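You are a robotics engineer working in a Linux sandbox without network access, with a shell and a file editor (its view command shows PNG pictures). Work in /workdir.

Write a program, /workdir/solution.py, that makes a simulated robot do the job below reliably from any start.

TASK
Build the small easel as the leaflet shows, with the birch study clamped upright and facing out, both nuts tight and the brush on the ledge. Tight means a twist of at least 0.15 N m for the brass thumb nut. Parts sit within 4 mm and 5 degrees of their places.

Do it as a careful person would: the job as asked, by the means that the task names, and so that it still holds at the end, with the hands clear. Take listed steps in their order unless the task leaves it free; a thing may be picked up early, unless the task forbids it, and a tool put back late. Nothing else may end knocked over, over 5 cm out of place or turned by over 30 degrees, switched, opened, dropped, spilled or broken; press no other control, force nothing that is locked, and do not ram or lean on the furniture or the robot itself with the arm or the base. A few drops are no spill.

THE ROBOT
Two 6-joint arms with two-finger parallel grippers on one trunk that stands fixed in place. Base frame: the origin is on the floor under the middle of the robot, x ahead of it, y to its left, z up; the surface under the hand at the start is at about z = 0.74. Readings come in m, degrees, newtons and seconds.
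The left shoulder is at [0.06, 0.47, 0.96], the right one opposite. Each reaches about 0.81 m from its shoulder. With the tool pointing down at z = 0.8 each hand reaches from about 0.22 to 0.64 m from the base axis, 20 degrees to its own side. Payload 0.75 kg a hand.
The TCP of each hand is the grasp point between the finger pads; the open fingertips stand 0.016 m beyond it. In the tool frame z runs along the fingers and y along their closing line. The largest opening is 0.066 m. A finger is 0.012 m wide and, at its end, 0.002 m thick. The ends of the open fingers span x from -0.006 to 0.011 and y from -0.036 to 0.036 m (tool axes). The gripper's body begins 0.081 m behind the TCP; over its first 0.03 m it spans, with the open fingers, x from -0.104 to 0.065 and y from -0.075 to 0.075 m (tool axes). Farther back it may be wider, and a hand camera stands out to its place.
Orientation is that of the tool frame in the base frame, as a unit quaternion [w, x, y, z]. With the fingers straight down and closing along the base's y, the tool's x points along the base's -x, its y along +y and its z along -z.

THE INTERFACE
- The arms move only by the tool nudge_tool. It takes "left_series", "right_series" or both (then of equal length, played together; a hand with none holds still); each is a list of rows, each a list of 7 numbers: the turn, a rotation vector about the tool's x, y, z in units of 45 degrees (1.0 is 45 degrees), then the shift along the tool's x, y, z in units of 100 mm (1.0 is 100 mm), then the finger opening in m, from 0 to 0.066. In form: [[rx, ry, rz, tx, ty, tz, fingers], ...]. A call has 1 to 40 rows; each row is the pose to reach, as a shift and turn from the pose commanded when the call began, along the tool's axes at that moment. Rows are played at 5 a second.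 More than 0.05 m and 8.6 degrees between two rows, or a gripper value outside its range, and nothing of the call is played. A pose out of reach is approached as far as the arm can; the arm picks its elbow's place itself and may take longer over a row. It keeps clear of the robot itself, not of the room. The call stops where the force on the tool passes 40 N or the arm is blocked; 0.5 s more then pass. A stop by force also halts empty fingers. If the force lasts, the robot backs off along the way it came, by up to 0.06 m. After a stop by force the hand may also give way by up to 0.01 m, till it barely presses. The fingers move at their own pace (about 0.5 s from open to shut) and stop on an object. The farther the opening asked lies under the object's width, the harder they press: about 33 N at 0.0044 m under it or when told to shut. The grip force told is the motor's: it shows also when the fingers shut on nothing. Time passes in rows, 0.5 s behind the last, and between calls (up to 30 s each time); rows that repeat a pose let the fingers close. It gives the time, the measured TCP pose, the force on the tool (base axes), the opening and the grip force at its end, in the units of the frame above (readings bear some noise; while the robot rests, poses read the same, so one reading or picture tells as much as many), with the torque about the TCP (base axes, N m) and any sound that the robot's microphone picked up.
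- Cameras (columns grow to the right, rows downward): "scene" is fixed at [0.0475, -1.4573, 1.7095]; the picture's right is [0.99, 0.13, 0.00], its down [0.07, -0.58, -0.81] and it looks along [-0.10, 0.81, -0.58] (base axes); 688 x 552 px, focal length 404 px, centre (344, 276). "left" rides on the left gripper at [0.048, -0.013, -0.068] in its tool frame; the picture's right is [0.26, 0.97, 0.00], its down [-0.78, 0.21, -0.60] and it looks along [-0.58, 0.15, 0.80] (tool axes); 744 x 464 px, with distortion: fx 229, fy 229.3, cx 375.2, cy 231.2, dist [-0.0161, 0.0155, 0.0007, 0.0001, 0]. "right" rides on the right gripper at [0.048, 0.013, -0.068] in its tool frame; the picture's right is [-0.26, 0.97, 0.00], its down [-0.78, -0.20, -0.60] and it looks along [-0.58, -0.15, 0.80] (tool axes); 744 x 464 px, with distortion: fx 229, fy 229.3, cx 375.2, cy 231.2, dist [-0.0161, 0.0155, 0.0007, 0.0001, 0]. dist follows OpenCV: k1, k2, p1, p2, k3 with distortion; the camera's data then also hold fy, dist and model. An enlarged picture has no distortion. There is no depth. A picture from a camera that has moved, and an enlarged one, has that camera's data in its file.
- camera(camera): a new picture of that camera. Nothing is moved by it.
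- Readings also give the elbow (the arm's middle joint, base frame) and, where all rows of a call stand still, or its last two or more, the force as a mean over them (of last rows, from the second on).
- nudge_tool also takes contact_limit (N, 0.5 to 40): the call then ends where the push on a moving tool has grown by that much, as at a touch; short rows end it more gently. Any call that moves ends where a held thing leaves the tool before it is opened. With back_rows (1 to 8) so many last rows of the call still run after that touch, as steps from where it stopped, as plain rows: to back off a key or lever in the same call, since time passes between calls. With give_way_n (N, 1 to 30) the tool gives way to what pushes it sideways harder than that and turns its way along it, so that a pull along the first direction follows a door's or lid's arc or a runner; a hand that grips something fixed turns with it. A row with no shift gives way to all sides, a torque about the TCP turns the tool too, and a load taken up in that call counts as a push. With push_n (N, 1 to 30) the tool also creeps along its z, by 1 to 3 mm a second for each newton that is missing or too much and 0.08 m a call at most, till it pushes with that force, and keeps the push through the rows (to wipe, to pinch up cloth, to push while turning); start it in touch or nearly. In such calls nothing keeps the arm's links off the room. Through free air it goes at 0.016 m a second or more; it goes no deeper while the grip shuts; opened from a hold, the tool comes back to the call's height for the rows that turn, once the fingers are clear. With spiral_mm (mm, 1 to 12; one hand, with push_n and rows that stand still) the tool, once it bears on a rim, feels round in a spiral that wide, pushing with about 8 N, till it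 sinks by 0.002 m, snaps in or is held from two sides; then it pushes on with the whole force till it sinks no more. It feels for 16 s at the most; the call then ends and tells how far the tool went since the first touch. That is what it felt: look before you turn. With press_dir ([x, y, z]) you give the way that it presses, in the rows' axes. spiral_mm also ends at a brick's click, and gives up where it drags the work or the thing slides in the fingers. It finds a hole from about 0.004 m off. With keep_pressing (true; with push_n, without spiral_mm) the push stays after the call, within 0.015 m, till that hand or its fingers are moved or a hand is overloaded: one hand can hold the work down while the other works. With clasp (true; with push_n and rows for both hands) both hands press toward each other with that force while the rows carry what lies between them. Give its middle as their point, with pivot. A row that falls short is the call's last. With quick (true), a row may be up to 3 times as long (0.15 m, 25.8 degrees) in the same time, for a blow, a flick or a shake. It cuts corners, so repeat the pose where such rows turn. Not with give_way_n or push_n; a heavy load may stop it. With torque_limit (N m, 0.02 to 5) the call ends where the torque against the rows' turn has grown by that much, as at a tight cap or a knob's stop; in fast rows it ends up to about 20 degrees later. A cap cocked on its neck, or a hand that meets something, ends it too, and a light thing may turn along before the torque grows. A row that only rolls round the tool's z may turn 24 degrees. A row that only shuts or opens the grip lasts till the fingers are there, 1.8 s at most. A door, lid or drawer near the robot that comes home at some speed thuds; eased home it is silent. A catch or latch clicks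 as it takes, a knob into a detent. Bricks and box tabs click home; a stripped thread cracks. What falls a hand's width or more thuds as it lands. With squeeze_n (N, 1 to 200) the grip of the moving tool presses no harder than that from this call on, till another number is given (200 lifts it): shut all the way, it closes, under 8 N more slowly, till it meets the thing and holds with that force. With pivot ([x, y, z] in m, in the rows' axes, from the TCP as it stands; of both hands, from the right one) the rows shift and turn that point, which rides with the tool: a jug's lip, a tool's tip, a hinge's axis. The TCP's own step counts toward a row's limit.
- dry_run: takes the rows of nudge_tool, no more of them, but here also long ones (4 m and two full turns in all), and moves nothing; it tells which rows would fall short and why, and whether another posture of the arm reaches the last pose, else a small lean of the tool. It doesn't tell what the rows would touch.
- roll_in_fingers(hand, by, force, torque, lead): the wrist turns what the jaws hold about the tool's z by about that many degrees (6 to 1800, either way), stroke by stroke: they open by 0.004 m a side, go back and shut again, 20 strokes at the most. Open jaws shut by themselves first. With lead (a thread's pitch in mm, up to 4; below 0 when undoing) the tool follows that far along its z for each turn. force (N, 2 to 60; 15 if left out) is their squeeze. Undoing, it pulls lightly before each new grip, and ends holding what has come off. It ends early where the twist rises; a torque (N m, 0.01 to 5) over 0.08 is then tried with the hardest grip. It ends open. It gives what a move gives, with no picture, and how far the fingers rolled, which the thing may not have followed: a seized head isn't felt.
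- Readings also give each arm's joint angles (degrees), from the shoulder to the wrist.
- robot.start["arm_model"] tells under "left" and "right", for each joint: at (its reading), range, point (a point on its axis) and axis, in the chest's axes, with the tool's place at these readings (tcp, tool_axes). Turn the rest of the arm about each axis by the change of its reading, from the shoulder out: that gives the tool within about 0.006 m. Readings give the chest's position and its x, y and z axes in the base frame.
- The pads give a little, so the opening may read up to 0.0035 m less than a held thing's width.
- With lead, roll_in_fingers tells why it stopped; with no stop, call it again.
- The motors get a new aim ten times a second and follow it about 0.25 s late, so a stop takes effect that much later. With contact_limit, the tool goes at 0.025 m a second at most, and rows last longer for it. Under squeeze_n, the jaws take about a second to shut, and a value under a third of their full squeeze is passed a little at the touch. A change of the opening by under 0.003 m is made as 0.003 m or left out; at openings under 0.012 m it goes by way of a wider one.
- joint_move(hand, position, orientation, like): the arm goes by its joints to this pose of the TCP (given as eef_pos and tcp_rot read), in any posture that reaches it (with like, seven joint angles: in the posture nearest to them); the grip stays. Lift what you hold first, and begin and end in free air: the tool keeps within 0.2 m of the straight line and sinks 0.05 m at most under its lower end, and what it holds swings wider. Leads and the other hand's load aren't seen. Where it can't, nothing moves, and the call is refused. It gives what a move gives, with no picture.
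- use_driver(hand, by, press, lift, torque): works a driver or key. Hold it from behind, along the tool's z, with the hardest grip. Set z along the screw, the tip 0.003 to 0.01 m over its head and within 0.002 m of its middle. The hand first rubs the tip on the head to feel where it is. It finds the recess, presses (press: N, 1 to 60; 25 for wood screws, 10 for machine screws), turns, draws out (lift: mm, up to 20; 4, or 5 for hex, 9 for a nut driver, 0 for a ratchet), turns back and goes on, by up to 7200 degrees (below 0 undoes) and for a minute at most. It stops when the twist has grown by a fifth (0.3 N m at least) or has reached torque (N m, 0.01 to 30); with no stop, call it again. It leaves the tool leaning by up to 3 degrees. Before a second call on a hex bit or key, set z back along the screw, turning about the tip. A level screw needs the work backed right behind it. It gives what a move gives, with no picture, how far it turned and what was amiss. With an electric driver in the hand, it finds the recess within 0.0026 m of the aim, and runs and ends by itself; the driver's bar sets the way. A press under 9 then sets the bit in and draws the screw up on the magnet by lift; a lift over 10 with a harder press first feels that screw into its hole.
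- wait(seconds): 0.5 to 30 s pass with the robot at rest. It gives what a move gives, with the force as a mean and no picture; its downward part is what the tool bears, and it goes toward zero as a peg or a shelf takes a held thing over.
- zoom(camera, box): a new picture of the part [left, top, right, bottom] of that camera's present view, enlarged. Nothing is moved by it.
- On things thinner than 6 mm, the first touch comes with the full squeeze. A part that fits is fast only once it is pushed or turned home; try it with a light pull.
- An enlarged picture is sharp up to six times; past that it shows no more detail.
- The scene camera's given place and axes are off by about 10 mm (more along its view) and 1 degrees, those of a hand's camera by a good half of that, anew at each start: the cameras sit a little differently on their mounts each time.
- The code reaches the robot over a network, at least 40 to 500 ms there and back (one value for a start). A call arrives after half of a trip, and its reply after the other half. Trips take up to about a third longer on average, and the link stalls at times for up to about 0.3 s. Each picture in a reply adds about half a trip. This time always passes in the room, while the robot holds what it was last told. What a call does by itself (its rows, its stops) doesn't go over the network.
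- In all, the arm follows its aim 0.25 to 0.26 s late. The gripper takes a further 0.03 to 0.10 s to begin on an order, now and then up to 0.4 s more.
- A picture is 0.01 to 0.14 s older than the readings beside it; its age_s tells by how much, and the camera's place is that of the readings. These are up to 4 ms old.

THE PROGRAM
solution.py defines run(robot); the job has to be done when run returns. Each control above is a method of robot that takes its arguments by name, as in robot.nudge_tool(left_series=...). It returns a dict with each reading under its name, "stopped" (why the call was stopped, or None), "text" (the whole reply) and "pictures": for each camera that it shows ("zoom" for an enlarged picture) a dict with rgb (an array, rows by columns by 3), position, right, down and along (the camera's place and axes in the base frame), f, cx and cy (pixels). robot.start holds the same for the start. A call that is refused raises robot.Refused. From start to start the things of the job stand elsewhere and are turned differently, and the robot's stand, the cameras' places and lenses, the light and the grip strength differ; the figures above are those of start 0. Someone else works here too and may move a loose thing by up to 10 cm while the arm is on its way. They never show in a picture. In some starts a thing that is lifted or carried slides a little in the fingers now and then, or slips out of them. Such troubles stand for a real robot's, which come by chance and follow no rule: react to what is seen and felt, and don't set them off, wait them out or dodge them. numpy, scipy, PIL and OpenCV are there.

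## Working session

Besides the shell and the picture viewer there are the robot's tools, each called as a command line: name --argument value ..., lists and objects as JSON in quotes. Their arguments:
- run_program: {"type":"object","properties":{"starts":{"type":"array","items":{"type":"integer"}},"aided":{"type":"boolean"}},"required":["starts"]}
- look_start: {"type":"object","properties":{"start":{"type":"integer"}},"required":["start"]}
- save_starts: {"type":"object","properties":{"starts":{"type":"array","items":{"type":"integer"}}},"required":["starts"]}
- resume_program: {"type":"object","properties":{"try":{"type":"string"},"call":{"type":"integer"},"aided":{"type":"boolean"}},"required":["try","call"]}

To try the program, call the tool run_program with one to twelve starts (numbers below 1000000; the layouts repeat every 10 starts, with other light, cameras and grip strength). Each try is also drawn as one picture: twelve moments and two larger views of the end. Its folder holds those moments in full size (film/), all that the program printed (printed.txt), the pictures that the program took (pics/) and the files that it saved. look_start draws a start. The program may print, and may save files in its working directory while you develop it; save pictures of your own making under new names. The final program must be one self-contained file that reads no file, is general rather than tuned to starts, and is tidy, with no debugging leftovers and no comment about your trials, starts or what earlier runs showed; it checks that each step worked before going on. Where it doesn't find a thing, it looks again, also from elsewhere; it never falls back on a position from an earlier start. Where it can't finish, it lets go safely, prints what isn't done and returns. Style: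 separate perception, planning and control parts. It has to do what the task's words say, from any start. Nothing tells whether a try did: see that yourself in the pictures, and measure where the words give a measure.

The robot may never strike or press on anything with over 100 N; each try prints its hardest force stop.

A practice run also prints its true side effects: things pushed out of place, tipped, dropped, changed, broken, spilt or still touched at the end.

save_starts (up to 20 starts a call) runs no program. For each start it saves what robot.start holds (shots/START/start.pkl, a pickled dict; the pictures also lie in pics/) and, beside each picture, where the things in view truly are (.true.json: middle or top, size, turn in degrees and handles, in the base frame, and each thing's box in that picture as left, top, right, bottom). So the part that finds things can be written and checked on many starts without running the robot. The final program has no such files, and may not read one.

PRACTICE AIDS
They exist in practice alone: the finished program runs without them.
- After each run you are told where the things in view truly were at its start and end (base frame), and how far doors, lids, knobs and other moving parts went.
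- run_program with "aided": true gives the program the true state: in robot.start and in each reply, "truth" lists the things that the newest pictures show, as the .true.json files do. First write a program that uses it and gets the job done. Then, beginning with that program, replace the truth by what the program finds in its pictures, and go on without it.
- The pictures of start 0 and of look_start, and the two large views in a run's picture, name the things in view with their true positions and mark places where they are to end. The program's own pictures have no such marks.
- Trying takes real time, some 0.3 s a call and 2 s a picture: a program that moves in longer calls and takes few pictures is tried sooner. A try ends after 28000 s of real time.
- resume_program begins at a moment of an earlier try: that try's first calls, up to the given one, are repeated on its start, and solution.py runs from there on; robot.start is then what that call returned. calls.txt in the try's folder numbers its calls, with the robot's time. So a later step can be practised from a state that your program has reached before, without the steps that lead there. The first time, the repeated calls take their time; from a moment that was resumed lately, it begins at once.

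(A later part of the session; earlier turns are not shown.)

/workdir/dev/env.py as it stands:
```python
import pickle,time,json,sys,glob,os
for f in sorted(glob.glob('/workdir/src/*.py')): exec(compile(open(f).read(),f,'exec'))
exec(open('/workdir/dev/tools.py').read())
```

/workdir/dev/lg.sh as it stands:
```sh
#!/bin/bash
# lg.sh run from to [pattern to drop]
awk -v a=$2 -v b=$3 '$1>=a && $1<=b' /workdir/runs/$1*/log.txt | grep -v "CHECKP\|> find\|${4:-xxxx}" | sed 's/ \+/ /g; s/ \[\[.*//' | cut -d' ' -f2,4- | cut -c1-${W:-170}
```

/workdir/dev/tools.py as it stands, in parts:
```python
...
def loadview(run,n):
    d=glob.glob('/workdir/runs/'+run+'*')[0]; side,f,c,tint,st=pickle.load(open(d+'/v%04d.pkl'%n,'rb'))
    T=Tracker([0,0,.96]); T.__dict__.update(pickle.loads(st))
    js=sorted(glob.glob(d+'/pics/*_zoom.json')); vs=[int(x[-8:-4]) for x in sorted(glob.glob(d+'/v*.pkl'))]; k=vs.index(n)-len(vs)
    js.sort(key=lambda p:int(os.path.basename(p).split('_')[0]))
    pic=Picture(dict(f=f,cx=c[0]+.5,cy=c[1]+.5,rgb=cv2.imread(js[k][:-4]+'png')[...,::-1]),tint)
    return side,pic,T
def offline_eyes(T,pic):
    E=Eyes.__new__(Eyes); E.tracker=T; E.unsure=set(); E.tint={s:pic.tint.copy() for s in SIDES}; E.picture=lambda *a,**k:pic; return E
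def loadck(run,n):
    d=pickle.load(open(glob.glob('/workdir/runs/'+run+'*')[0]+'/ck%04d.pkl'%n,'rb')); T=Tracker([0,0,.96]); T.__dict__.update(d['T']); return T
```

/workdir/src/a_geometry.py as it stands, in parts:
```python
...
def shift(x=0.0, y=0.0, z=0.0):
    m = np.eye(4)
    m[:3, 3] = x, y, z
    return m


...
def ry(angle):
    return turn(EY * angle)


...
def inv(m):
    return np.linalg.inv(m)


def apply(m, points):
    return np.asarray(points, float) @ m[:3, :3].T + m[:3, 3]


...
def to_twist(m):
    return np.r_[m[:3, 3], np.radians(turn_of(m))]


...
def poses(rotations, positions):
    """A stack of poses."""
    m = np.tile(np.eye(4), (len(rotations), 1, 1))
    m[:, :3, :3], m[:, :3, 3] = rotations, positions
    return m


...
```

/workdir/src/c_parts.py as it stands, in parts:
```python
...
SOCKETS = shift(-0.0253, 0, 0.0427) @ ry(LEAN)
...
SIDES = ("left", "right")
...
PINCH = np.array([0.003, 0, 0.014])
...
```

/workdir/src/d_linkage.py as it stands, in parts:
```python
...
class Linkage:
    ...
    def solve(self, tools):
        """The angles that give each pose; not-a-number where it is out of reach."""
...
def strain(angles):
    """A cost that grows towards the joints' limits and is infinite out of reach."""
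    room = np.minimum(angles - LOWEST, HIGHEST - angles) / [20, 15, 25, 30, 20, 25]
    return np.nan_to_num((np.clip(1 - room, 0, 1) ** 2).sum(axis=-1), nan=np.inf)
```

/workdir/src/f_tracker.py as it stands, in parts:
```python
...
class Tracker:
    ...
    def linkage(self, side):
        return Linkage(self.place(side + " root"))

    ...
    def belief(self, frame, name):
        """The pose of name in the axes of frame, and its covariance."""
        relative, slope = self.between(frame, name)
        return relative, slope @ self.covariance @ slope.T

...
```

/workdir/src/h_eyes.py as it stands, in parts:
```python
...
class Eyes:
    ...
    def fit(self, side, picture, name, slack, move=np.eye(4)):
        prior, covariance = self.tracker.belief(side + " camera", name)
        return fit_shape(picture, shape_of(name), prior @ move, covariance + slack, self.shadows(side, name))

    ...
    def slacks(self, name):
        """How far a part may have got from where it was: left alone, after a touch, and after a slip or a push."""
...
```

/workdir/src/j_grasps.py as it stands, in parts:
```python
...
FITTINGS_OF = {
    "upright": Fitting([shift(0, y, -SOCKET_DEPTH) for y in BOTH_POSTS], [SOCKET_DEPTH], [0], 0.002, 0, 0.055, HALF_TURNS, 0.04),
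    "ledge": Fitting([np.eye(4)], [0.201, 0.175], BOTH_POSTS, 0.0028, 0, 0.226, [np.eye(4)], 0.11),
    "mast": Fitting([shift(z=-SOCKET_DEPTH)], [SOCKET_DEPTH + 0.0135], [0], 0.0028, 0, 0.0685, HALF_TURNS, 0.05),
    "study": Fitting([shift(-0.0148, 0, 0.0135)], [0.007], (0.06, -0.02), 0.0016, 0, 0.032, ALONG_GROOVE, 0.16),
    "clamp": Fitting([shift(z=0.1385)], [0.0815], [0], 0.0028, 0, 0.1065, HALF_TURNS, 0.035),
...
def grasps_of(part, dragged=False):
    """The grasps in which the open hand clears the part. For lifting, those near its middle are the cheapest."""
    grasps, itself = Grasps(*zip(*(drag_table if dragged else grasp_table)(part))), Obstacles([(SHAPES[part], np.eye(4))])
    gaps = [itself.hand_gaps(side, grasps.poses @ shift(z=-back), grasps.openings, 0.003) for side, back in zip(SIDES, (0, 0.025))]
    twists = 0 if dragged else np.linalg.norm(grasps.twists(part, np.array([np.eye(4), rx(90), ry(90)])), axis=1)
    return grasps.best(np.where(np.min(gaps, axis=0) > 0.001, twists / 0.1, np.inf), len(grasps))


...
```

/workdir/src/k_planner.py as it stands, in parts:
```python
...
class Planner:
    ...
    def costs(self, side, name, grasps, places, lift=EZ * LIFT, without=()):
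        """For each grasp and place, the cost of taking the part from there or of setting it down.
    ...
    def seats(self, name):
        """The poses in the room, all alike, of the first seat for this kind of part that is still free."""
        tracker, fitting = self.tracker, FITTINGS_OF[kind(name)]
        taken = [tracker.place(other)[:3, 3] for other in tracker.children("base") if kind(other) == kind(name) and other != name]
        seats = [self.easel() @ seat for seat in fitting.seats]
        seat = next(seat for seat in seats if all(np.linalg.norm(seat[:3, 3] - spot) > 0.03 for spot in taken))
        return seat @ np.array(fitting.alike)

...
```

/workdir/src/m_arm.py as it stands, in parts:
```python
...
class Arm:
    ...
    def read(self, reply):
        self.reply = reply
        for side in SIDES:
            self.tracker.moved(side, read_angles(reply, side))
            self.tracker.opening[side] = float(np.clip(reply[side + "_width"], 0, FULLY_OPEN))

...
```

```bash
cd /workdir && cat > dev/t70.py <<'EOF'
exec(open('/workdir/dev/env.py').read())
side,pic,T=loadview('043_start157',850)
E=offline_eyes(T,pic); name='brush'
print(T.local[name].round(4))
sl=E.slacks(name)
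for k in (0,1,2):
    f=E.fit(side,pic,name,sl[k]); print(k,f.quality,f.support,f.count,to_twist(inv(T.belief(side+' camera',name)[0])@f.place).round(4))
    if k==1:
        for e in np.unique(f.outline.edge): print('  edge',e,(f.outline.edge==e).sum(),f.agree[f.outline.edge==e].mean().round(2))
EOF
python dev/t70.py; grep -n "def loadview" -A14 dev/tools.py
```

```text
[[ 0.   -1.    0.    0.  ]
 [-1.   -0.    0.    0.  ]
 [-0.   -0.   -1.    0.01]
 [ 0.    0.    0.    1.  ]]
0 0.7246925604072476 0.147273338975751 77 [-0.   -0.    0.   -0.02 -0.   -0.01]
1 0.723173486154304 0.1416886695002446 77 [-0.   -0.    0.   -0.02 -0.   -0.01]
  edge 4 6 1.0
  edge 5 7 1.0
  edge 6 21 1.0
  edge 7 28 0.75
  edge 9 10 0.0
  edge 22 1 1.0
  edge 23 1 1.0
  edge 24 1 0.65
  edge 25 1 0.21
  edge 27 1 0.0
2 0.7150686174013615 0.1215260401156979 77 [-0.   -0.    0.   -0.03 -0.   -0.01]
27:def loadview(run,n):
28-    d=glob.glob('/workdir/runs/'+run+'*')[0]; side,f,c,tint,st=pickle.load(open(d+'/v%04d.pkl'%n,'rb'))
29-    T=Tracker([0,0,.96]); T.__dict__.update(pickle.loads(st))
30-    js=sorted(glob.glob(d+'/pics/*_zoom.json')); vs=[int(x[-8:-4]) for x in sorted(glob.glob(d+'/v*.pkl'))]; k=vs.index(n)-len(vs)
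31-    js.sort(key=lambda p:int(os.path.basename(p).split('_')[0]))
32-    pic=Picture(dict(f=f,cx=c[0]+.5,cy=c[1]+.5,rgb=cv2.imread(js[k][:-4]+'png')[...,::-1]),tint)
33-    return side,pic,T
34-def offline_eyes(T,pic):
35-    E=Eyes.__new__(Eyes); E.tracker=T; E.unsure=set(); E.tint={s:pic.tint.copy() for s in SIDES}; E.picture=lambda *a,**k:pic; return E
36-def loadck(run,n):
37-    d=pickle.load(open(glob.glob('/workdir/runs/'+run+'*')[0]+'/ck%04d.pkl'%n,'rb')); T=Tracker([0,0,.96]); T.__dict__.update(d['T']); return T
```

```bash
cd /workdir && for r in 041_start122 039_start116 041_start126 039_start103; do awk '/STEP 17/{on=1} on && /see .*brush/' runs/$r/log.txt | sed 's/ \+/ /g' | cut -c1-120 | sed -n 3,6p; echo; done; cat dev/v.py
```

```text
 920 2014 see 920 right BAD-base 0.46/87 brush 0.83/94
 923 2024 see 923 right ledge 0.82/289 brush 0.87/86
 924 2024 see 924 left base 0.71/267 ledge 0.60/557 brush 0.59/29
 927 2029 see 927 right ledge 0.61/232 brush 0.86/88

 937 1721 see 937 right BAD-base 0.48/88 brush 0.80/96
 940 1730 see 940 right ledge 0.72/282 brush 0.84/86
 941 1730 see 941 left base 0.73/215 ledge 0.66/513 brush 0.55/46/s0.21
 946 1736 see 946 right BAD-ledge 0.54/260 brush 0.88/87

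1101 2225 see 1101 right BAD-base 0.41/79 brush 1.00/59
1105 2242 see 1105 right ledge 0.70/267 brush 0.99/59
1106 2242 see 1106 left base 0.58/116 ledge 0.75/491 BAD-brush 0.42/85
1110 2247 see 1110 right ledge 0.72/244 brush 0.64/63

 870 1550 see 870 right BAD-base 0.52/89 brush 0.82/86
 873 1558 see 873 right ledge 0.86/287 brush 0.92/77
 874 1558 see 874 left base 0.84/139 ledge 0.77/389 brush 0.65/59
 877 1562 see 877 right ledge 0.62/220 brush 0.92/78

"""v.py run n1 n2 ... -> pics/m.png"""
import sys,glob,cv2,numpy as np
d=glob.glob('/workdir/runs/'+sys.argv[1]+'*')[0]; fs=[]
for a in sys.argv[2:]:
    if '-' in a: lo,hi=map(int,a.split('-')); fs+=[f for f in sorted(glob.glob(d+'/v*.jpg')) if lo<=int(f[-8:-4])<=hi]
    else: fs.append(d+'/v%04d.jpg'%int(a))
ims=[cv2.resize(cv2.imread(f),(744,464)) for f in fs]; n=1 if len(ims)==1 else 2 if len(ims)<=6 else 3 if len(ims)<=12 else 4
while len(ims)%n: ims.append(ims[0]*0)
W=np.vstack([np.hstack(ims[k:k+n]) for k in range(0,len(ims),n)]); s=min(1,1750/W.shape[1])
cv2.imwrite('/workdir/pics/m.png',cv2.resize(W,None,fx=s,fy=s,interpolation=cv2.INTER_AREA)); print(len(fs))
```

```bash
cd /workdir && python - <<'EOF'
import cv2,numpy as np
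fs=['041_start122/v0924','039_start116/v0941','041_start126/v1101','041_start126/v1106']
ims=[cv2.resize(cv2.imread('runs/'+f+'.jpg'),(744,464)) for f in fs]
cv2.imwrite('pics/m.png',np.vstack([np.hstack(ims[:2]),np.hstack(ims[2:])]))
EOF
W=170 dev/lg.sh 041_start126 1098 1125 "move" | head -40
```

```text
2223 right 0.0 -> 10.1 21.9
2225 1101 right BAD-base 0.41/79 brush 1.00/59
2225 brush [right,pinch[ 0.1 0. -2.1] z[-0. 0. -1.] y[-1. -0. 0.],seat 0.5] [ 52. 54. 53. -27. 56. -27.]
2229 watch left [ 0.5 -0. 0.8] [brush,ledge]
2242 1105 right ledge 0.70/267 brush 0.99/59
2242 1106 left base 0.58/116 ledge 0.75/491 BAD-brush 0.42/85
2242 brush offs [ 2.5 -2.3 52.1 1. -2.3 53.2] turn [-0.8 -0.2 -0.2] doubt 2.67 pinch [ 0.2 0. -2.2] z [ -0. 1.5 -57.3]
2242 line_up 0.0290
2247 1110 right ledge 0.72/244 brush 0.64/63
2247 1111 left base 0.57/152 ledge 0.74/651 brush 0.71/89
2247 brush offs [-1.8 -2.8 30.2 1.7 -2.7 27.7] turn [1.7 0. 0.4] doubt 0.55 pinch [ 0.2 2.3 -2.2] z [ -0.1 -0.3 -57.3]
2251 1114 right ledge 0.72/245 brush 0.88/60
2251 1115 left base 0.57/150 ledge 0.74/647 brush 0.65/94
2251 brush offs [-0.2 0.3 28.7 -0.6 0.3 28.6] turn [-0.1 -0. -0.1] doubt 0.48 pinch [ 0.2 2.1 -2. ] z [ -0.1 -0.3 -57.3]
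2251 lower 0.0130
2254 1117 right base 0.65/46 ledge 0.73/132 brush 0.99/59
2254 1118 left base 0.56/157 ledge 0.73/565 BAD-brush 0.44/66
2254 brush offs [-1.3 -2.2 9.3 -2.5 -2.1 11.7] turn [-1.1 0.5 0.2] doubt 1.28 pinch [ 0.1 2.2 -2.3] z [ -0.1 -0.1 -57.3]
2254 let_go right
2258 right 18.1 -> 18.0 0.0
2260 1122 left BAD-base 0.48/160 brush 0.88/65
2260 1123 right base 0.70/72 brush 0.89/49
2260 study [1.6 0.3 0.4] [ 0.1 1.3 -0. ]
2260 ledge [ 0.1 -0.3 1. ] [-0. -0.2 -0.2]
2260 mast [0.6 0.7 1. ] [ 0.2 1.7 -0.2]
2260 upright 1 [-0.4 0.1 1.1] [-0. 1.3 0.1]
2260 upright 2 [-0.2 0.6 0.6] [ 0.6 -1.4 0.1]
2260 brush [-2.4 -0. 0.5] [-0.2 0. 0.2]
2260 nut 1 [ 5.1 -1.2 1.1] [0.1 1.2 1.9]
2260 rail [6.2 0.9 0.8] [ 0.7 0.5 -0.1]
2260 nut 2 [-3.7 3.9 1.1] [-0.7 -1.2 0.8]
2260 clamp [-5.2 -0.7 -0.7] [-0. -4.8 -0. ]
2260 18
2260 park left
2274 park right
```

View /workdir/pics/m.png

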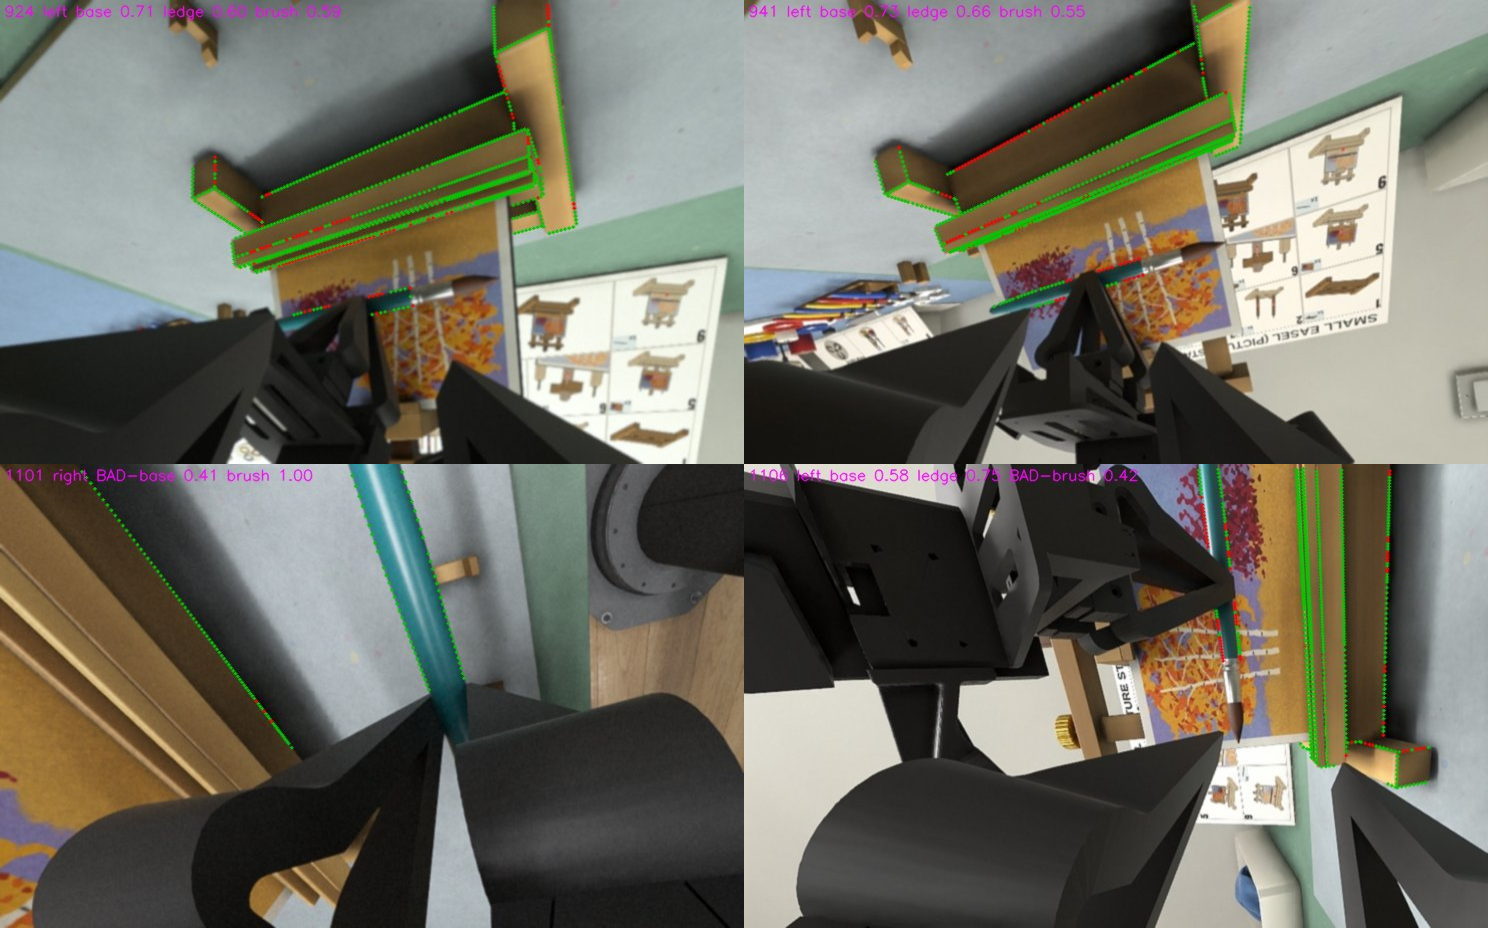

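```bash
cd /workdir && grep -n "STEP" runs/043_start146/log.txt | tail -3; ls runs/043_start146/ck02[5-9]* runs/043_start146/ck03* | tr '\n' ' '; W=150 dev/lg.sh 043_start146 240 345 "move\|= \|see\|grip\|watch\|visit" | head -70; sed -n 30,135p src/j_grasps.py
```

```text
358: 241   360 STEP 7
419: 278   424 STEP 8
426: 278   424 STEP 9
runs/043_start146/ck0256.pkl runs/043_start146/ck0278.pkl runs/043_start146/ck0280.pkl runs/043_start146/ck0319.pkl runs/043_start146/ck0335.pkl runs/043_start146/ck0351.pkl runs/043_start146/ck0366.pkl runs/043_start146/ck0382.pkl runs/043_start146/ck0398.pkl 241 STEP 7
241 PLAN study [right,pinch[ 0. -30. 112.] z[ 0.2 0.8 -0.6] y[-1. 0.1 -0.1],seat 3.8] [ 21. 37. 73. 54. 58. -84.]
241 > reach_for right study pinch[ 0. -30. 112.] z[ 0.2 0.8 -0.6] y[-1. 0.1 -0.1]
256 PLAN study [right,pinch[ 0. -30.4 113.7] z[-0. 0.8 -0.6] y[-1. -0. 0.],seat 1.0] [ 19. 45. 60. 56. 73. -83.]
256 > park left
261 * study offs [-30.2 0.1 40.2 -30. 0.1 40.6] turn [-0.3 -0. 0.2] doubt 0.72 pinch [ -0.4 -30.3 112.7] z [ -0.9 45.4 -35. ]
261 > line_up 0.0120
267 * study offs [-0.6 1.3 12.7 -0.4 1.3 12.3] turn [0.3 0.3 0.2] doubt 0.30 pinch [ -0.1 -30.2 112. ] z [ -0.6 45.3 -35. ]
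270 * study offs [-0.6 -0.3 12. -0.4 -0.3 12.2] turn [-0.2 -0. 0.1] doubt 0.27 pinch [ -0. -30.2 112. ] z [ -0.5 45.4 -35. ]
270 > lower -0.0030
273 * study offs [1.7 1.9 1.2 1.9 1.9 1. ] turn [ 0.1 -0.3 0.1] doubt 0.57 pinch [ -0. -30.2 112.2] z [ -0.6 45.6 -34.6]
273 > let_go right
278 STEP 8
278 STEP 9
280 PLAN drag study 25 [right,pinch[ 0. -83.5 50. ] z[ 0. 1. -0.2] y[-1. -0. -0.],23] [523.1 -23.2 809.7]
280 > reach_for right study pinch[ 0. -83.5 50. ] z[ 0. 1. -0.2] y[-1. -0. -0.]
291 * drag study [-36.1 -60. 59.5] yaw 0.8 wrist 0.6 friction 1.8 study [-36.1 -60. 59.5] [0. 0.1 0.7]
294 * drag study [-36.2 -52.6 59.5] yaw 0.6 wrist 0.6 friction 2.1 study [-36.2 -52.6 59.5] [ 0. -0.1 0.6]
297 * drag study [-36.5 -43.6 59.5] yaw 0.5 wrist 0.9 friction 2.1 study [-36.5 -43.6 59.5] [ 0. -0.3 0.5]
300 * drag study [-36.2 -35.5 59.6] yaw 0.7 wrist 1.3 friction 2.1 study [-36.2 -35.5 59.6] [ 0. -0.4 0.7]
303 * drag study [-36.2 -28.6 59.5] yaw 0.8 wrist 1.5 friction 2.6 study [-36.2 -28.6 59.5] [ 0. -0.1 0.8]
306 * drag study [-36.7 -20.9 59.6] yaw 0.7 wrist 1.5 friction 2.5 study [-36.7 -20.9 59.6] [ 0.1 -0.2 0.7]
309 * drag study [-37. -15.1 59.8] yaw 0.7 wrist 1.6 friction 2.9 study [-37. -15.1 59.8] [ 0. -0.3 0.6]
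312 * drag study [-37.4 -5.1 59.8] yaw 0.0 wrist 1.0 friction 1.9 study [-37.4 -5.1 59.8] [-0.1 1.3 0. ]
312 > let_go right
317 * drag study [-37.5 -5. 59.9] yaw 0.0 wrist 1.1 friction 1.9 study [-37.5 -5. 59.9] [0. 2.3 0. ]
319 PLAN drag study 2 [right,pinch[ 0. -83.5 65. ] z[ 0. 1. -0.] y[-1. -0. -0.],1] [522.7 -22.9 809.7]
319 > reach_for right study pinch[ 0. -83.5 65. ] z[ 0. 1. -0.] y[-1. -0. -0.]
328 > let_go right
333 * drag study [-36.5 -4.7 59.9] yaw 0.2 wrist -0.2 friction 1.5 study [-36.5 -4.7 59.9] [0. 2.1 0.2]
335 PLAN drag study 2 [right,pinch[ 0. -83.5 65. ] z[ 0. 1. -0.] y[-1. -0. -0.],1] [522.4 -23. 809.7]
335 > reach_for right study pinch[ 0. -83.5 65. ] z[ 0. 1. -0.] y[-1. -0. -0.]
344 > let_go right
    """Poses of the tool in a part's axes, the part's width between the fingers, and a cost for each."""

    def __init__(self, poses, widths, costs):
        self.poses, self.widths, self.costs = np.array(poses), np.array(widths), np.array(costs)
        self.openings = opening_for(self.widths)

    def __len__(self):
        return len(self.poses)

    def __getitem__(self, index):
        index = np.atleast_1d(index)
        return Grasps(self.poses[index], self.widths[index], self.costs[index])

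    def best(self, costs, count):
        """The cheapest, at these further costs."""
        total = self.costs + costs
        order = np.argsort(total, kind="stable")[:min(count, np.isfinite(total).sum())]
        return Grasps(self.poses[order], self.widths[order], total[order])

    def varied(self, count):
        """The indices of the first few that differ clearly from one another."""
        points, free, chosen = apply_each(self.poses, PINCH), np.ones(len(self), bool), []
        while free.any() and len(chosen) < count:
            chosen.append(free.argmax())
            alike = np.einsum("nij,ij->nj", self.poses[:, :3, 1:3], self.poses[chosen[-1], :3, 1:3]).min(axis=1) > 0.8
            free &= ~alike | (np.linalg.norm(points - points[chosen[-1]], axis=1) > 0.015)
        return chosen

    def twists(self, part, places):
        """For each grasp and place, the torque in N m with which the part's weight tries to swing it between the fingers."""
        levers = np.cross(self.poses[:, :3, 1], SHAPES[part].centre - apply_each(self.poses, PINCH))
        return np.abs(levers @ places[:, 2, :3].T) * 9.8 * FITTINGS_OF[part].mass


def pinches(closing, width, points, step=15, cost=0.0, skews=(0,), pinch=PINCH):
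    """Grasps from all round a closing line, either way up. Width and points are in millimetres."""
    across = unit(np.cross(closing, EX if abs(closing[2]) > 0.9 else EZ))
    first = pose(np.c_[across, closing, np.cross(across, closing)], (0, 0, 0))
    return [(shift(*np.array(point) / 1000) @ first @ ry(angle) @ rx(slant) @ flip @ shift(*-pinch), width / 1000, cost + (slant / 9) ** 2)
            for point in points for angle in np.arange(0, 360, step) for slant in skews for flip in HALF_TURNS]


def grasp_table(part):
    if part in ("upright", "mast"):
        points = [(0, 0, z) for z in range(45, 200 if part == "upright" else 240, 20)]
        return pinches(EX, 16, points) + pinches(EY, 18, points)
    if part == "ledge":
        return (pinches(EX, 58, [(-13.85, y, 7.5) for y in (0, 35, -35, 70, -70, 90, -90, 96, -96)], 7.5)
                + pinches(EZ, 20.5, [(-30, 0, 10.25)], cost=1) + pinches(EZ, 13.5, [(6, 35, 6.75), (6, -35, 6.75)], cost=1))
    if part == "study":
        return pinches(EX, 12, [(0, y, z) for y in (0, -15, -30, -45) for z in (70, 95, 112)], 10, skews=(0, 5, -5, 10, -10))
    if part == "clamp":
        return pinches(EY, 50, [(0, 0, 9)], 7.5) + pinches(EX, 56, [(0, 0, 9)], 7.5, cost=0.3)
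    if part == "rail":
        return (pinches(EX, 30, [(0, y, 7.5) for y in (0, 25, -25, 50, -50, 78, -78)], 10)
                + pinches(EZ, 14, [(0, 35, 7), (0, -35, 7)], cost=1))
    if part == "nut":
        return [grasp for a in range(0, 180, 10) for deeper, cost in ((0.0027, 0), (0.0003, 0.25))
                for grasp in pinches(rz(a)[:3, 0], 1000 * NUT_WIDTH, [(0, 0, 10.7)], 7.5, cost, pinch=NUT_PINCH - deeper * EZ)]
    return [grasp for a in range(0, 180, 30) for grasp in pinches(ry(a)[:3, 0], 10.6, [(0, 0, 0)], pinch=PINCH - 0.0015 * EZ)]


def drag_table(part):
    """The study is dragged by an upright edge, the base by a foot."""
    if part == "study":
        return [grasp for z in (35, 50, 65, 90) for grasp in pinches(EX, 12, [(0, -83.5, z), (0, 83.5, z)], 10, abs(z - 55) / 100)]
    return [(tool, width, 8 * abs(x) / 1000 + tool[2, 2] ** 2)
            for x in range(-84, 50, 12) for tool, width, _ in pinches(EY, 24, [(x, -107, 13), (x, 107, 13)], 10)]


@functools.lru_cache(maxsize=None)
def grasps_of(part, dragged=False):
    """The grasps in which the open hand clears the part. For lifting, those near its middle are the cheapest."""
    grasps, itself = Grasps(*zip(*(drag_table if dragged else grasp_table)(part))), Obstacles([(SHAPES[part], np.eye(4))])
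    gaps = [itself.hand_gaps(side, grasps.poses @ shift(z=-back), grasps.openings, 0.003) for side, back in zip(SIDES, (0, 0.025))]
    twists = 0 if dragged else np.linalg.norm(grasps.twists(part, np.array([np.eye(4), rx(90), ry(90)])), axis=1)
    return grasps.best(np.where(np.min(gaps, axis=0) > 0.001, twists / 0.1, np.inf), len(grasps))


def hold_of(name, tool):
    """The tool's pose in a part's axes once the part hangs in the fingers, which turn the study flat between them."""
    about, askew = shift(*apply(tool, PINCH)), np.degrees(np.cross(tool[:3, 1], EX * np.sign(tool[0, 1])))
    return about @ turn(askew) @ inv(about) @ tool if name == "study" else tool


def awkwardness(name, grasps):
    """A cost for seating a part in each of some grasps. A nut must be held from above, so that the tool's roll turns it.
    A level hand on the clamp, and a hand that holds the rail from below, come close to the study's corner."""
    tilts = np.degrees(np.arccos(np.clip(-grasps.poses[:, 2, 2], -1, 1)))
    if kind(name) == "nut":
        return np.where((tilts < 12) & (np.linalg.norm(grasps.poses[:, :2, 3], axis=1) < 0.005), (tilts / 5) ** 2, np.inf)
    return 2.5 * ramp(tilts, *{"clamp": (72, 88), "rail": (95, 115)}.get(name, (180, 181)))


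def lines_of(places, grasps, lift):
    """For each place and grasp the tool's poses: from the top of the lift down to the grasp, and back from it."""
    tools = places[None, :, None] @ grasps.poses[:, None, None]
    count = 1 + int(np.ceil(np.linalg.norm(lift) / 0.025))
    back = np.clip(np.linalg.norm(lift) or STAND_OFF, STAND_OFF / 2, STAND_OFF)
    raised = np.array([shift(*lift * share) for share in np.linspace(1, 0, count)]) @ tools
    backed = tools @ np.array([shift(z=-back * share) for share in (0.5, 1)])
    return np.concatenate([raised, backed], axis=2)
```

```bash
cd /workdir && cat > dev/t71.py <<'EOF'
exec(open('/workdir/dev/env.py').read())
T=loadck('043_start146',319); P=Planner(T); name='study'
print(T.place('base')[:3,3], T.local['study'][:3,3])
seat=SOCKETS@FITTINGS_OF['study'].seats[0]
every=grasps_of(name,dragged=True)
for side in SIDES:
  for y in (-0.005,-0.0025,0,0.002):
    place=T.place('base')@seat@ry(1.7)@shift(y=y)
    c=P.costs(side,name,every,[place],np.zeros(3))[:,0]
    st=strain(T.linkage(side).solve(place@every.poses))
    k=np.argsort(c)[:3]
    print(side,y,np.isfinite(c).sum(),'reach',np.isfinite(st).sum(),[(round(c[i],2),(1000*apply(every.poses[i],PINCH)).round().tolist(),every.poses[i][:3,2].round(2).tolist()) for i in k if np.isfinite(c[i])])
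EOF
python dev/t71.py; grep -n "def strain" -A12 src/d_linkage.py; for r in runs/04[13]_start*; do echo -n "${r:5} "; awk '/STEP 9/{on=1} /STEP 10/{on=0} /STEP 16/{on=1} /STEP 17/{on=0} on && /PLAN drag/' $r/log.txt | sed 's/ \+/ /g; s/.*drag study \([0-9]*\) \[\([a-z]\).*pinch\[ 0. \([-0-9.]*\) \([0-9]*\).*,\([0-9]*\)\].*/\2\5\/\1(\3,\4)/' | tr '\n' ' '; echo; done
```

```text
[ 0.56 -0.02  0.75] [-0.04 -0.    0.06]
left -0.005 0 reach 65 []
left -0.0025 0 reach 65 []
left 0 15 reach 66 [(np.float64(0.47), [0.0, 84.0, 90.0], [0.0, -1.0, 0.0]), (np.float64(0.48), [0.0, 84.0, 90.0], [0.0, -1.0, 0.0]), (np.float64(0.56), [0.0, 84.0, 65.0], [0.0, -1.0, 0.0])]
left 0.002 40 reach 66 [(np.float64(0.21), [0.0, 84.0, 90.0], [0.0, -1.0, 0.0]), (np.float64(0.22), [0.0, 84.0, 90.0], [0.0, -1.0, 0.0]), (np.float64(0.28), [0.0, 84.0, 90.0], [0.0, -0.98, -0.17])]
right -0.005 50 reach 76 [(np.float64(0.15), [0.0, -84.0, 90.0], [0.0, 1.0, -0.0]), (np.float64(0.16), [0.0, -84.0, 90.0], [0.0, 1.0, -0.0]), (np.float64(0.17), [0.0, -84.0, 65.0], [0.0, 1.0, -0.0])]
right -0.0025 21 reach 75 [(np.float64(0.41), [0.0, -84.0, 65.0], [0.0, 1.0, -0.0]), (np.float64(0.43), [0.0, -84.0, 90.0], [0.0, 1.0, -0.0]), (np.float64(0.43), [0.0, -84.0, 90.0], [0.0, 1.0, -0.0])]
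right 0 0 reach 73 []
right 0.002 0 reach 72 []
77:def strain(angles):
78-    """A cost that grows towards the joints' limits and is infinite out of reach."""
79-    room = np.minimum(angles - LOWEST, HIGHEST - angles) / [20, 15, 25, 30, 20, 25]
80-    return np.nan_to_num((np.clip(1 - room, 0, 1) ** 2).sum(axis=-1), nan=np.inf)
81-
82-
041_start120 r25/25(-83.5,50) l4/4(83.5,65) 
041_start121 r25/25(-83.5,50) 
041_start122 r25/25(-83.5,50) 
041_start123 r26/26(-83.5,50) 
041_start124 r21/21(-83.5,50) 
041_start125 r25/25(-83.5,50) 
041_start126 r25/25(-83.5,65) r1/1(-83.5,65) 
041_start127 r25/25(-83.5,50) 
041_start128 r25/25(-83.5,50) 
041_start129 r25/25(-83.5,35) 
041_start132 r25/25(-83.5,50) 
041_start136 r22/22(-83.5,65) 
043_start140 r26/26(-83.5,50) l2/2(83.5,65) 
043_start141 r25/25(-83.5,50) 
043_start142 r25/25(-83.5,50) 
043_start143 r25/25(-83.5,50) r2/2(-83.5,50) 
043_start144 r25/25(-83.5,50) 
043_start145 r25/25(-83.5,50) 
043_start146 r23/25(-83.5,50) r1/2(-83.5,65) r1/2(-83.5,65) r1/2(-83.5,65) r1/2(-83.5,50) r1/2(-83.5,50) r1/2(-83.5,50)  413 655 PLAN drag study 1 None [521.9 -22.9 809.7] 
043_start147 r25/25(-83.5,50) 
043_start148 r25/25(-83.5,50) 
043_start149 r21/21(-83.5,50) 
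043_start151 r25/25(-83.5,50) 
043_start157 r26/26(-83.5,50) 
```

```bash
cd /workdir && sed -n 1,138p src/f_tracker.py | grep -n "def " ; grep -n "def between" -A16 src/f_tracker.py; cat dev/ed.py; ls runs/043_start145/ck08*; W=150 dev/lg.sh 043_start145 818 866 "= \|see\|grip\|visit" | head -60
```

```text
14:    def __init__(self, chest):
27:    def add(self, name, parent, local, covariance):
38:    def forget(self, name):
45:    def knows(self, name):
48:    def parts(self):
51:    def children(self, parent):
54:    def held(self, side):
57:    def place(self, name):
60:    def angles(self, side):
64:    def linkage(self, side):
67:    def slope(self, name):
75:    def between(self, frame, name):
80:    def belief(self, frame, name):
85:    def attach(self, name, parent):
91:    def loosen(self, name, covariance):
94:    def moved(self, side, readings):
103:    def bend(self, side):
106:    def step(self, change):
114:    def correct(self, frame, name, place, information, pull=np.zeros(6)):
128:    def take(self, frame, name, fit):
133:    def assume(self, frame, name, place, covariance, axes=np.eye(4)):
75:    def between(self, frame, name):
76-        """The pose of name in the axes of frame, and its slope."""
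77-        relative = inv(self.place(frame)) @ self.place(name)
78-        return relative, self.slope(name) - adjoint(inv(relative)) @ self.slope(frame)
79-
80-    def belief(self, frame, name):
81-        """The pose of name in the axes of frame, and its covariance."""
82-        relative, slope = self.between(frame, name)
83-        return relative, slope @ self.covariance @ slope.T
84-
85-    def attach(self, name, parent):
86-        self.local[name], slope = self.between(parent, name)
87-        change = np.eye(len(self.covariance))
88-        change[self.slot[name]] = slope
89-        self.parent[name], self.covariance = parent, change @ self.covariance @ change.T
90-
91-    def loosen(self, name, covariance):
def sub(f,old,new,count=1):
    import glob
    p=glob.glob('/workdir/src/'+f+'*.py')[0] if '/' not in f else f; s=open(p).read()
    assert old in s,(f,old[:60]); open(p,'w').write(s.replace(old,new) if count==0 else s.replace(old,new,count))
def cut(f,a,b,new):
    import glob
    p=glob.glob('/workdir/src/'+f+'*.py')[0] if '/' not in f else f; s=open(p).read()
    i=s.index(a); j=s.index(b,i+1) if b else len(s); open(p,'w').write(s[:i]+new+s[j:])
runs/043_start145/ck0820.pkl
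runs/043_start145/ck0861.pkl
819 move right 50mm contact err [ 0.8 0.5 -0.8] 0.2deg F [-4.9 -1.1 -1.5] w 36.9
820 * nut height 0.85 [ 1.7 0.2 55.4]
820 STEP 15
820 PLAN drag base 17 [right,pinch[-84. 107. 13.] z[ 0.5 0. -0.9] y[0. 1. 0.],17] [ 455.2 -123.8 751.1]
820 > reach_for right base pinch[-84. 107. 13.] z[ 0.5 0. -0.9] y[0. 1. 0.]
821 move right 317mm err [ 0.1 0.8 -0.7] 0.2deg F [0. 0.1 1.9] w 36.9
823 move right 14mm err [-0. -0.1 0.5] 0.3deg F [-1.9 -2. 2.7] w 36.9
825 move right 31mm err [-0.1 -0.8 -0.3] 0.5deg F [-2. -3. 1.7] w 36.9
827 move right 20mm err [-0.1 -1.1 -1. ] 0.2deg F [-2. -2.8 2.5] w 36.9
828 > watch left [ 0.4 -0.2 0.8] [base,study]
829 move left 539mm err [ 0.3 -0.3 0.2] 0.4deg F [-5.2 7.5 -2.4] w 36.9
830 move right 34mm contact err [ 2.5 -3.7 -0. ] 1.6deg F [ -5.2 -11.4 3.5] w 23.6
832 * drag base [ 427.8 -251.8 751.5] yaw -3.2 wrist -0.1 friction 7.7 study [-35.5 0.2 59.5] [0.1 1.6 0.2]
833 move right 16mm contact err [ 1.9 -3.3 0.1] 1.7deg F [ -1.7 -11.2 1.3] w 23.9
835 * drag base [ 428.5 -237.7 751.2] yaw -2.4 wrist 1.1 friction 8.8 study [-35.6 0.2 59.5] [0.1 1.6 0.2]
836 move right 15mm contact err [-2.5 2.9 0.2] 0.7deg F [-3. -9.9 0.5] w 23.9
838 * drag base [ 427.3 -217.6 751.3] yaw -0.9 wrist 2.9 friction 7.8 study [-35.7 0. 59.6] [0. 1.6 0.2]
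839 move right 21mm contact err [ 1.3 -1. 0.3] 1.3deg F [ -2.9 -10.9 0.8] w 23.9
841 * drag base [ 429.8 -198.3 751.3] yaw -1.5 wrist 2.4 friction 8.1 study [-35.8 -0. 59.6] [0. 1.6 0.1]
842 move right 35mm contact err [ 8.9 -13.6 -0.3] 3.0deg F [ -2.4 -18.3 3. ] w 24.2
844 * drag base [ 436.6 -182.9 751.1] yaw -5.5 wrist 0.6 friction 12.9 study [-35.7 0.2 59.6] [-0. 1.6 0.2]
845 move right 28mm contact err [ 13. -13.1 0. ] 3.2deg F [ -1.9 -21.5 4.3] w 25.4
847 * drag base [ 440.2 -172. 751.1] yaw -8.8 wrist 2.5 friction 14.0 study [-35.7 1.1 59.6] [-0. 1.7 0.1]
848 move right 26mm contact err [ 13.8 -15.9 -0.3] 3.2deg F [ -1.3 -24.8 5.4] w 25.7
850 * drag base [ 442.4 -165.9 751. ] yaw -10.9 wrist 1.9 friction 14.0 study [-35.7 1.8 59.7] [0. 1.9 0.1]
851 move right 29mm contact err [ 16.6 -18.8 -0.2] 3.8deg F [ -2.3 -27.6 6.1] w 25.7
853 * drag base [ 445.3 -159.9 751. ] yaw -13.5 wrist -0.7 friction 14.0 study [-35.6 2.5 59.6] [-0. 1.9 0.1]
854 move right 25mm contact err [ 16.9 -18.7 -0.3] 3.5deg F [ 1.5 -24.5 6.3] w 25.1
856 * drag base [ 445.2 -159.7 750.9] yaw -13.4 wrist -3.0 friction 14.0 study [-35.6 2.7 59.6] [-0. 2. 0.1]
857 move right 8mm contact err [-3.4 1. 0. ] 1.3deg F [-2.5 8.4 -3. ] w 25.7
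857 TROUBLE the base does not slide
857 > let_go right
860 move right 50mm contact err [-0.6 0. -1.2] 0.4deg F [ 2.5 3.9 -2.8] w 38.7
861 PLAN drag base 6 [right,pinch[-72. 107. 13.] z[ 0.6 0. -0.8] y[0. 1. 0.],6] [ 455.2 -123.6 751.1]
861 > reach_for right base pinch[-72. 107. 13.] z[ 0.6 0. -0.8] y[0. 1. 0.]
861 > park left
862 ! nudge_tool heard: thud, thud
862 move left 527mm err [0.1 1. 0.4] 0.2deg F [ 2.7 -0.6 1.6] w 36.9
863 move right 9mm err [-0.2 1. -0.1] 0.2deg F [-1.5 -4.6 3.1] w 38.7
866 move right 30mm err [ 0.1 1. -0.5] 0.4deg F [-1.7 -4.6 2.3] w 38.7
```

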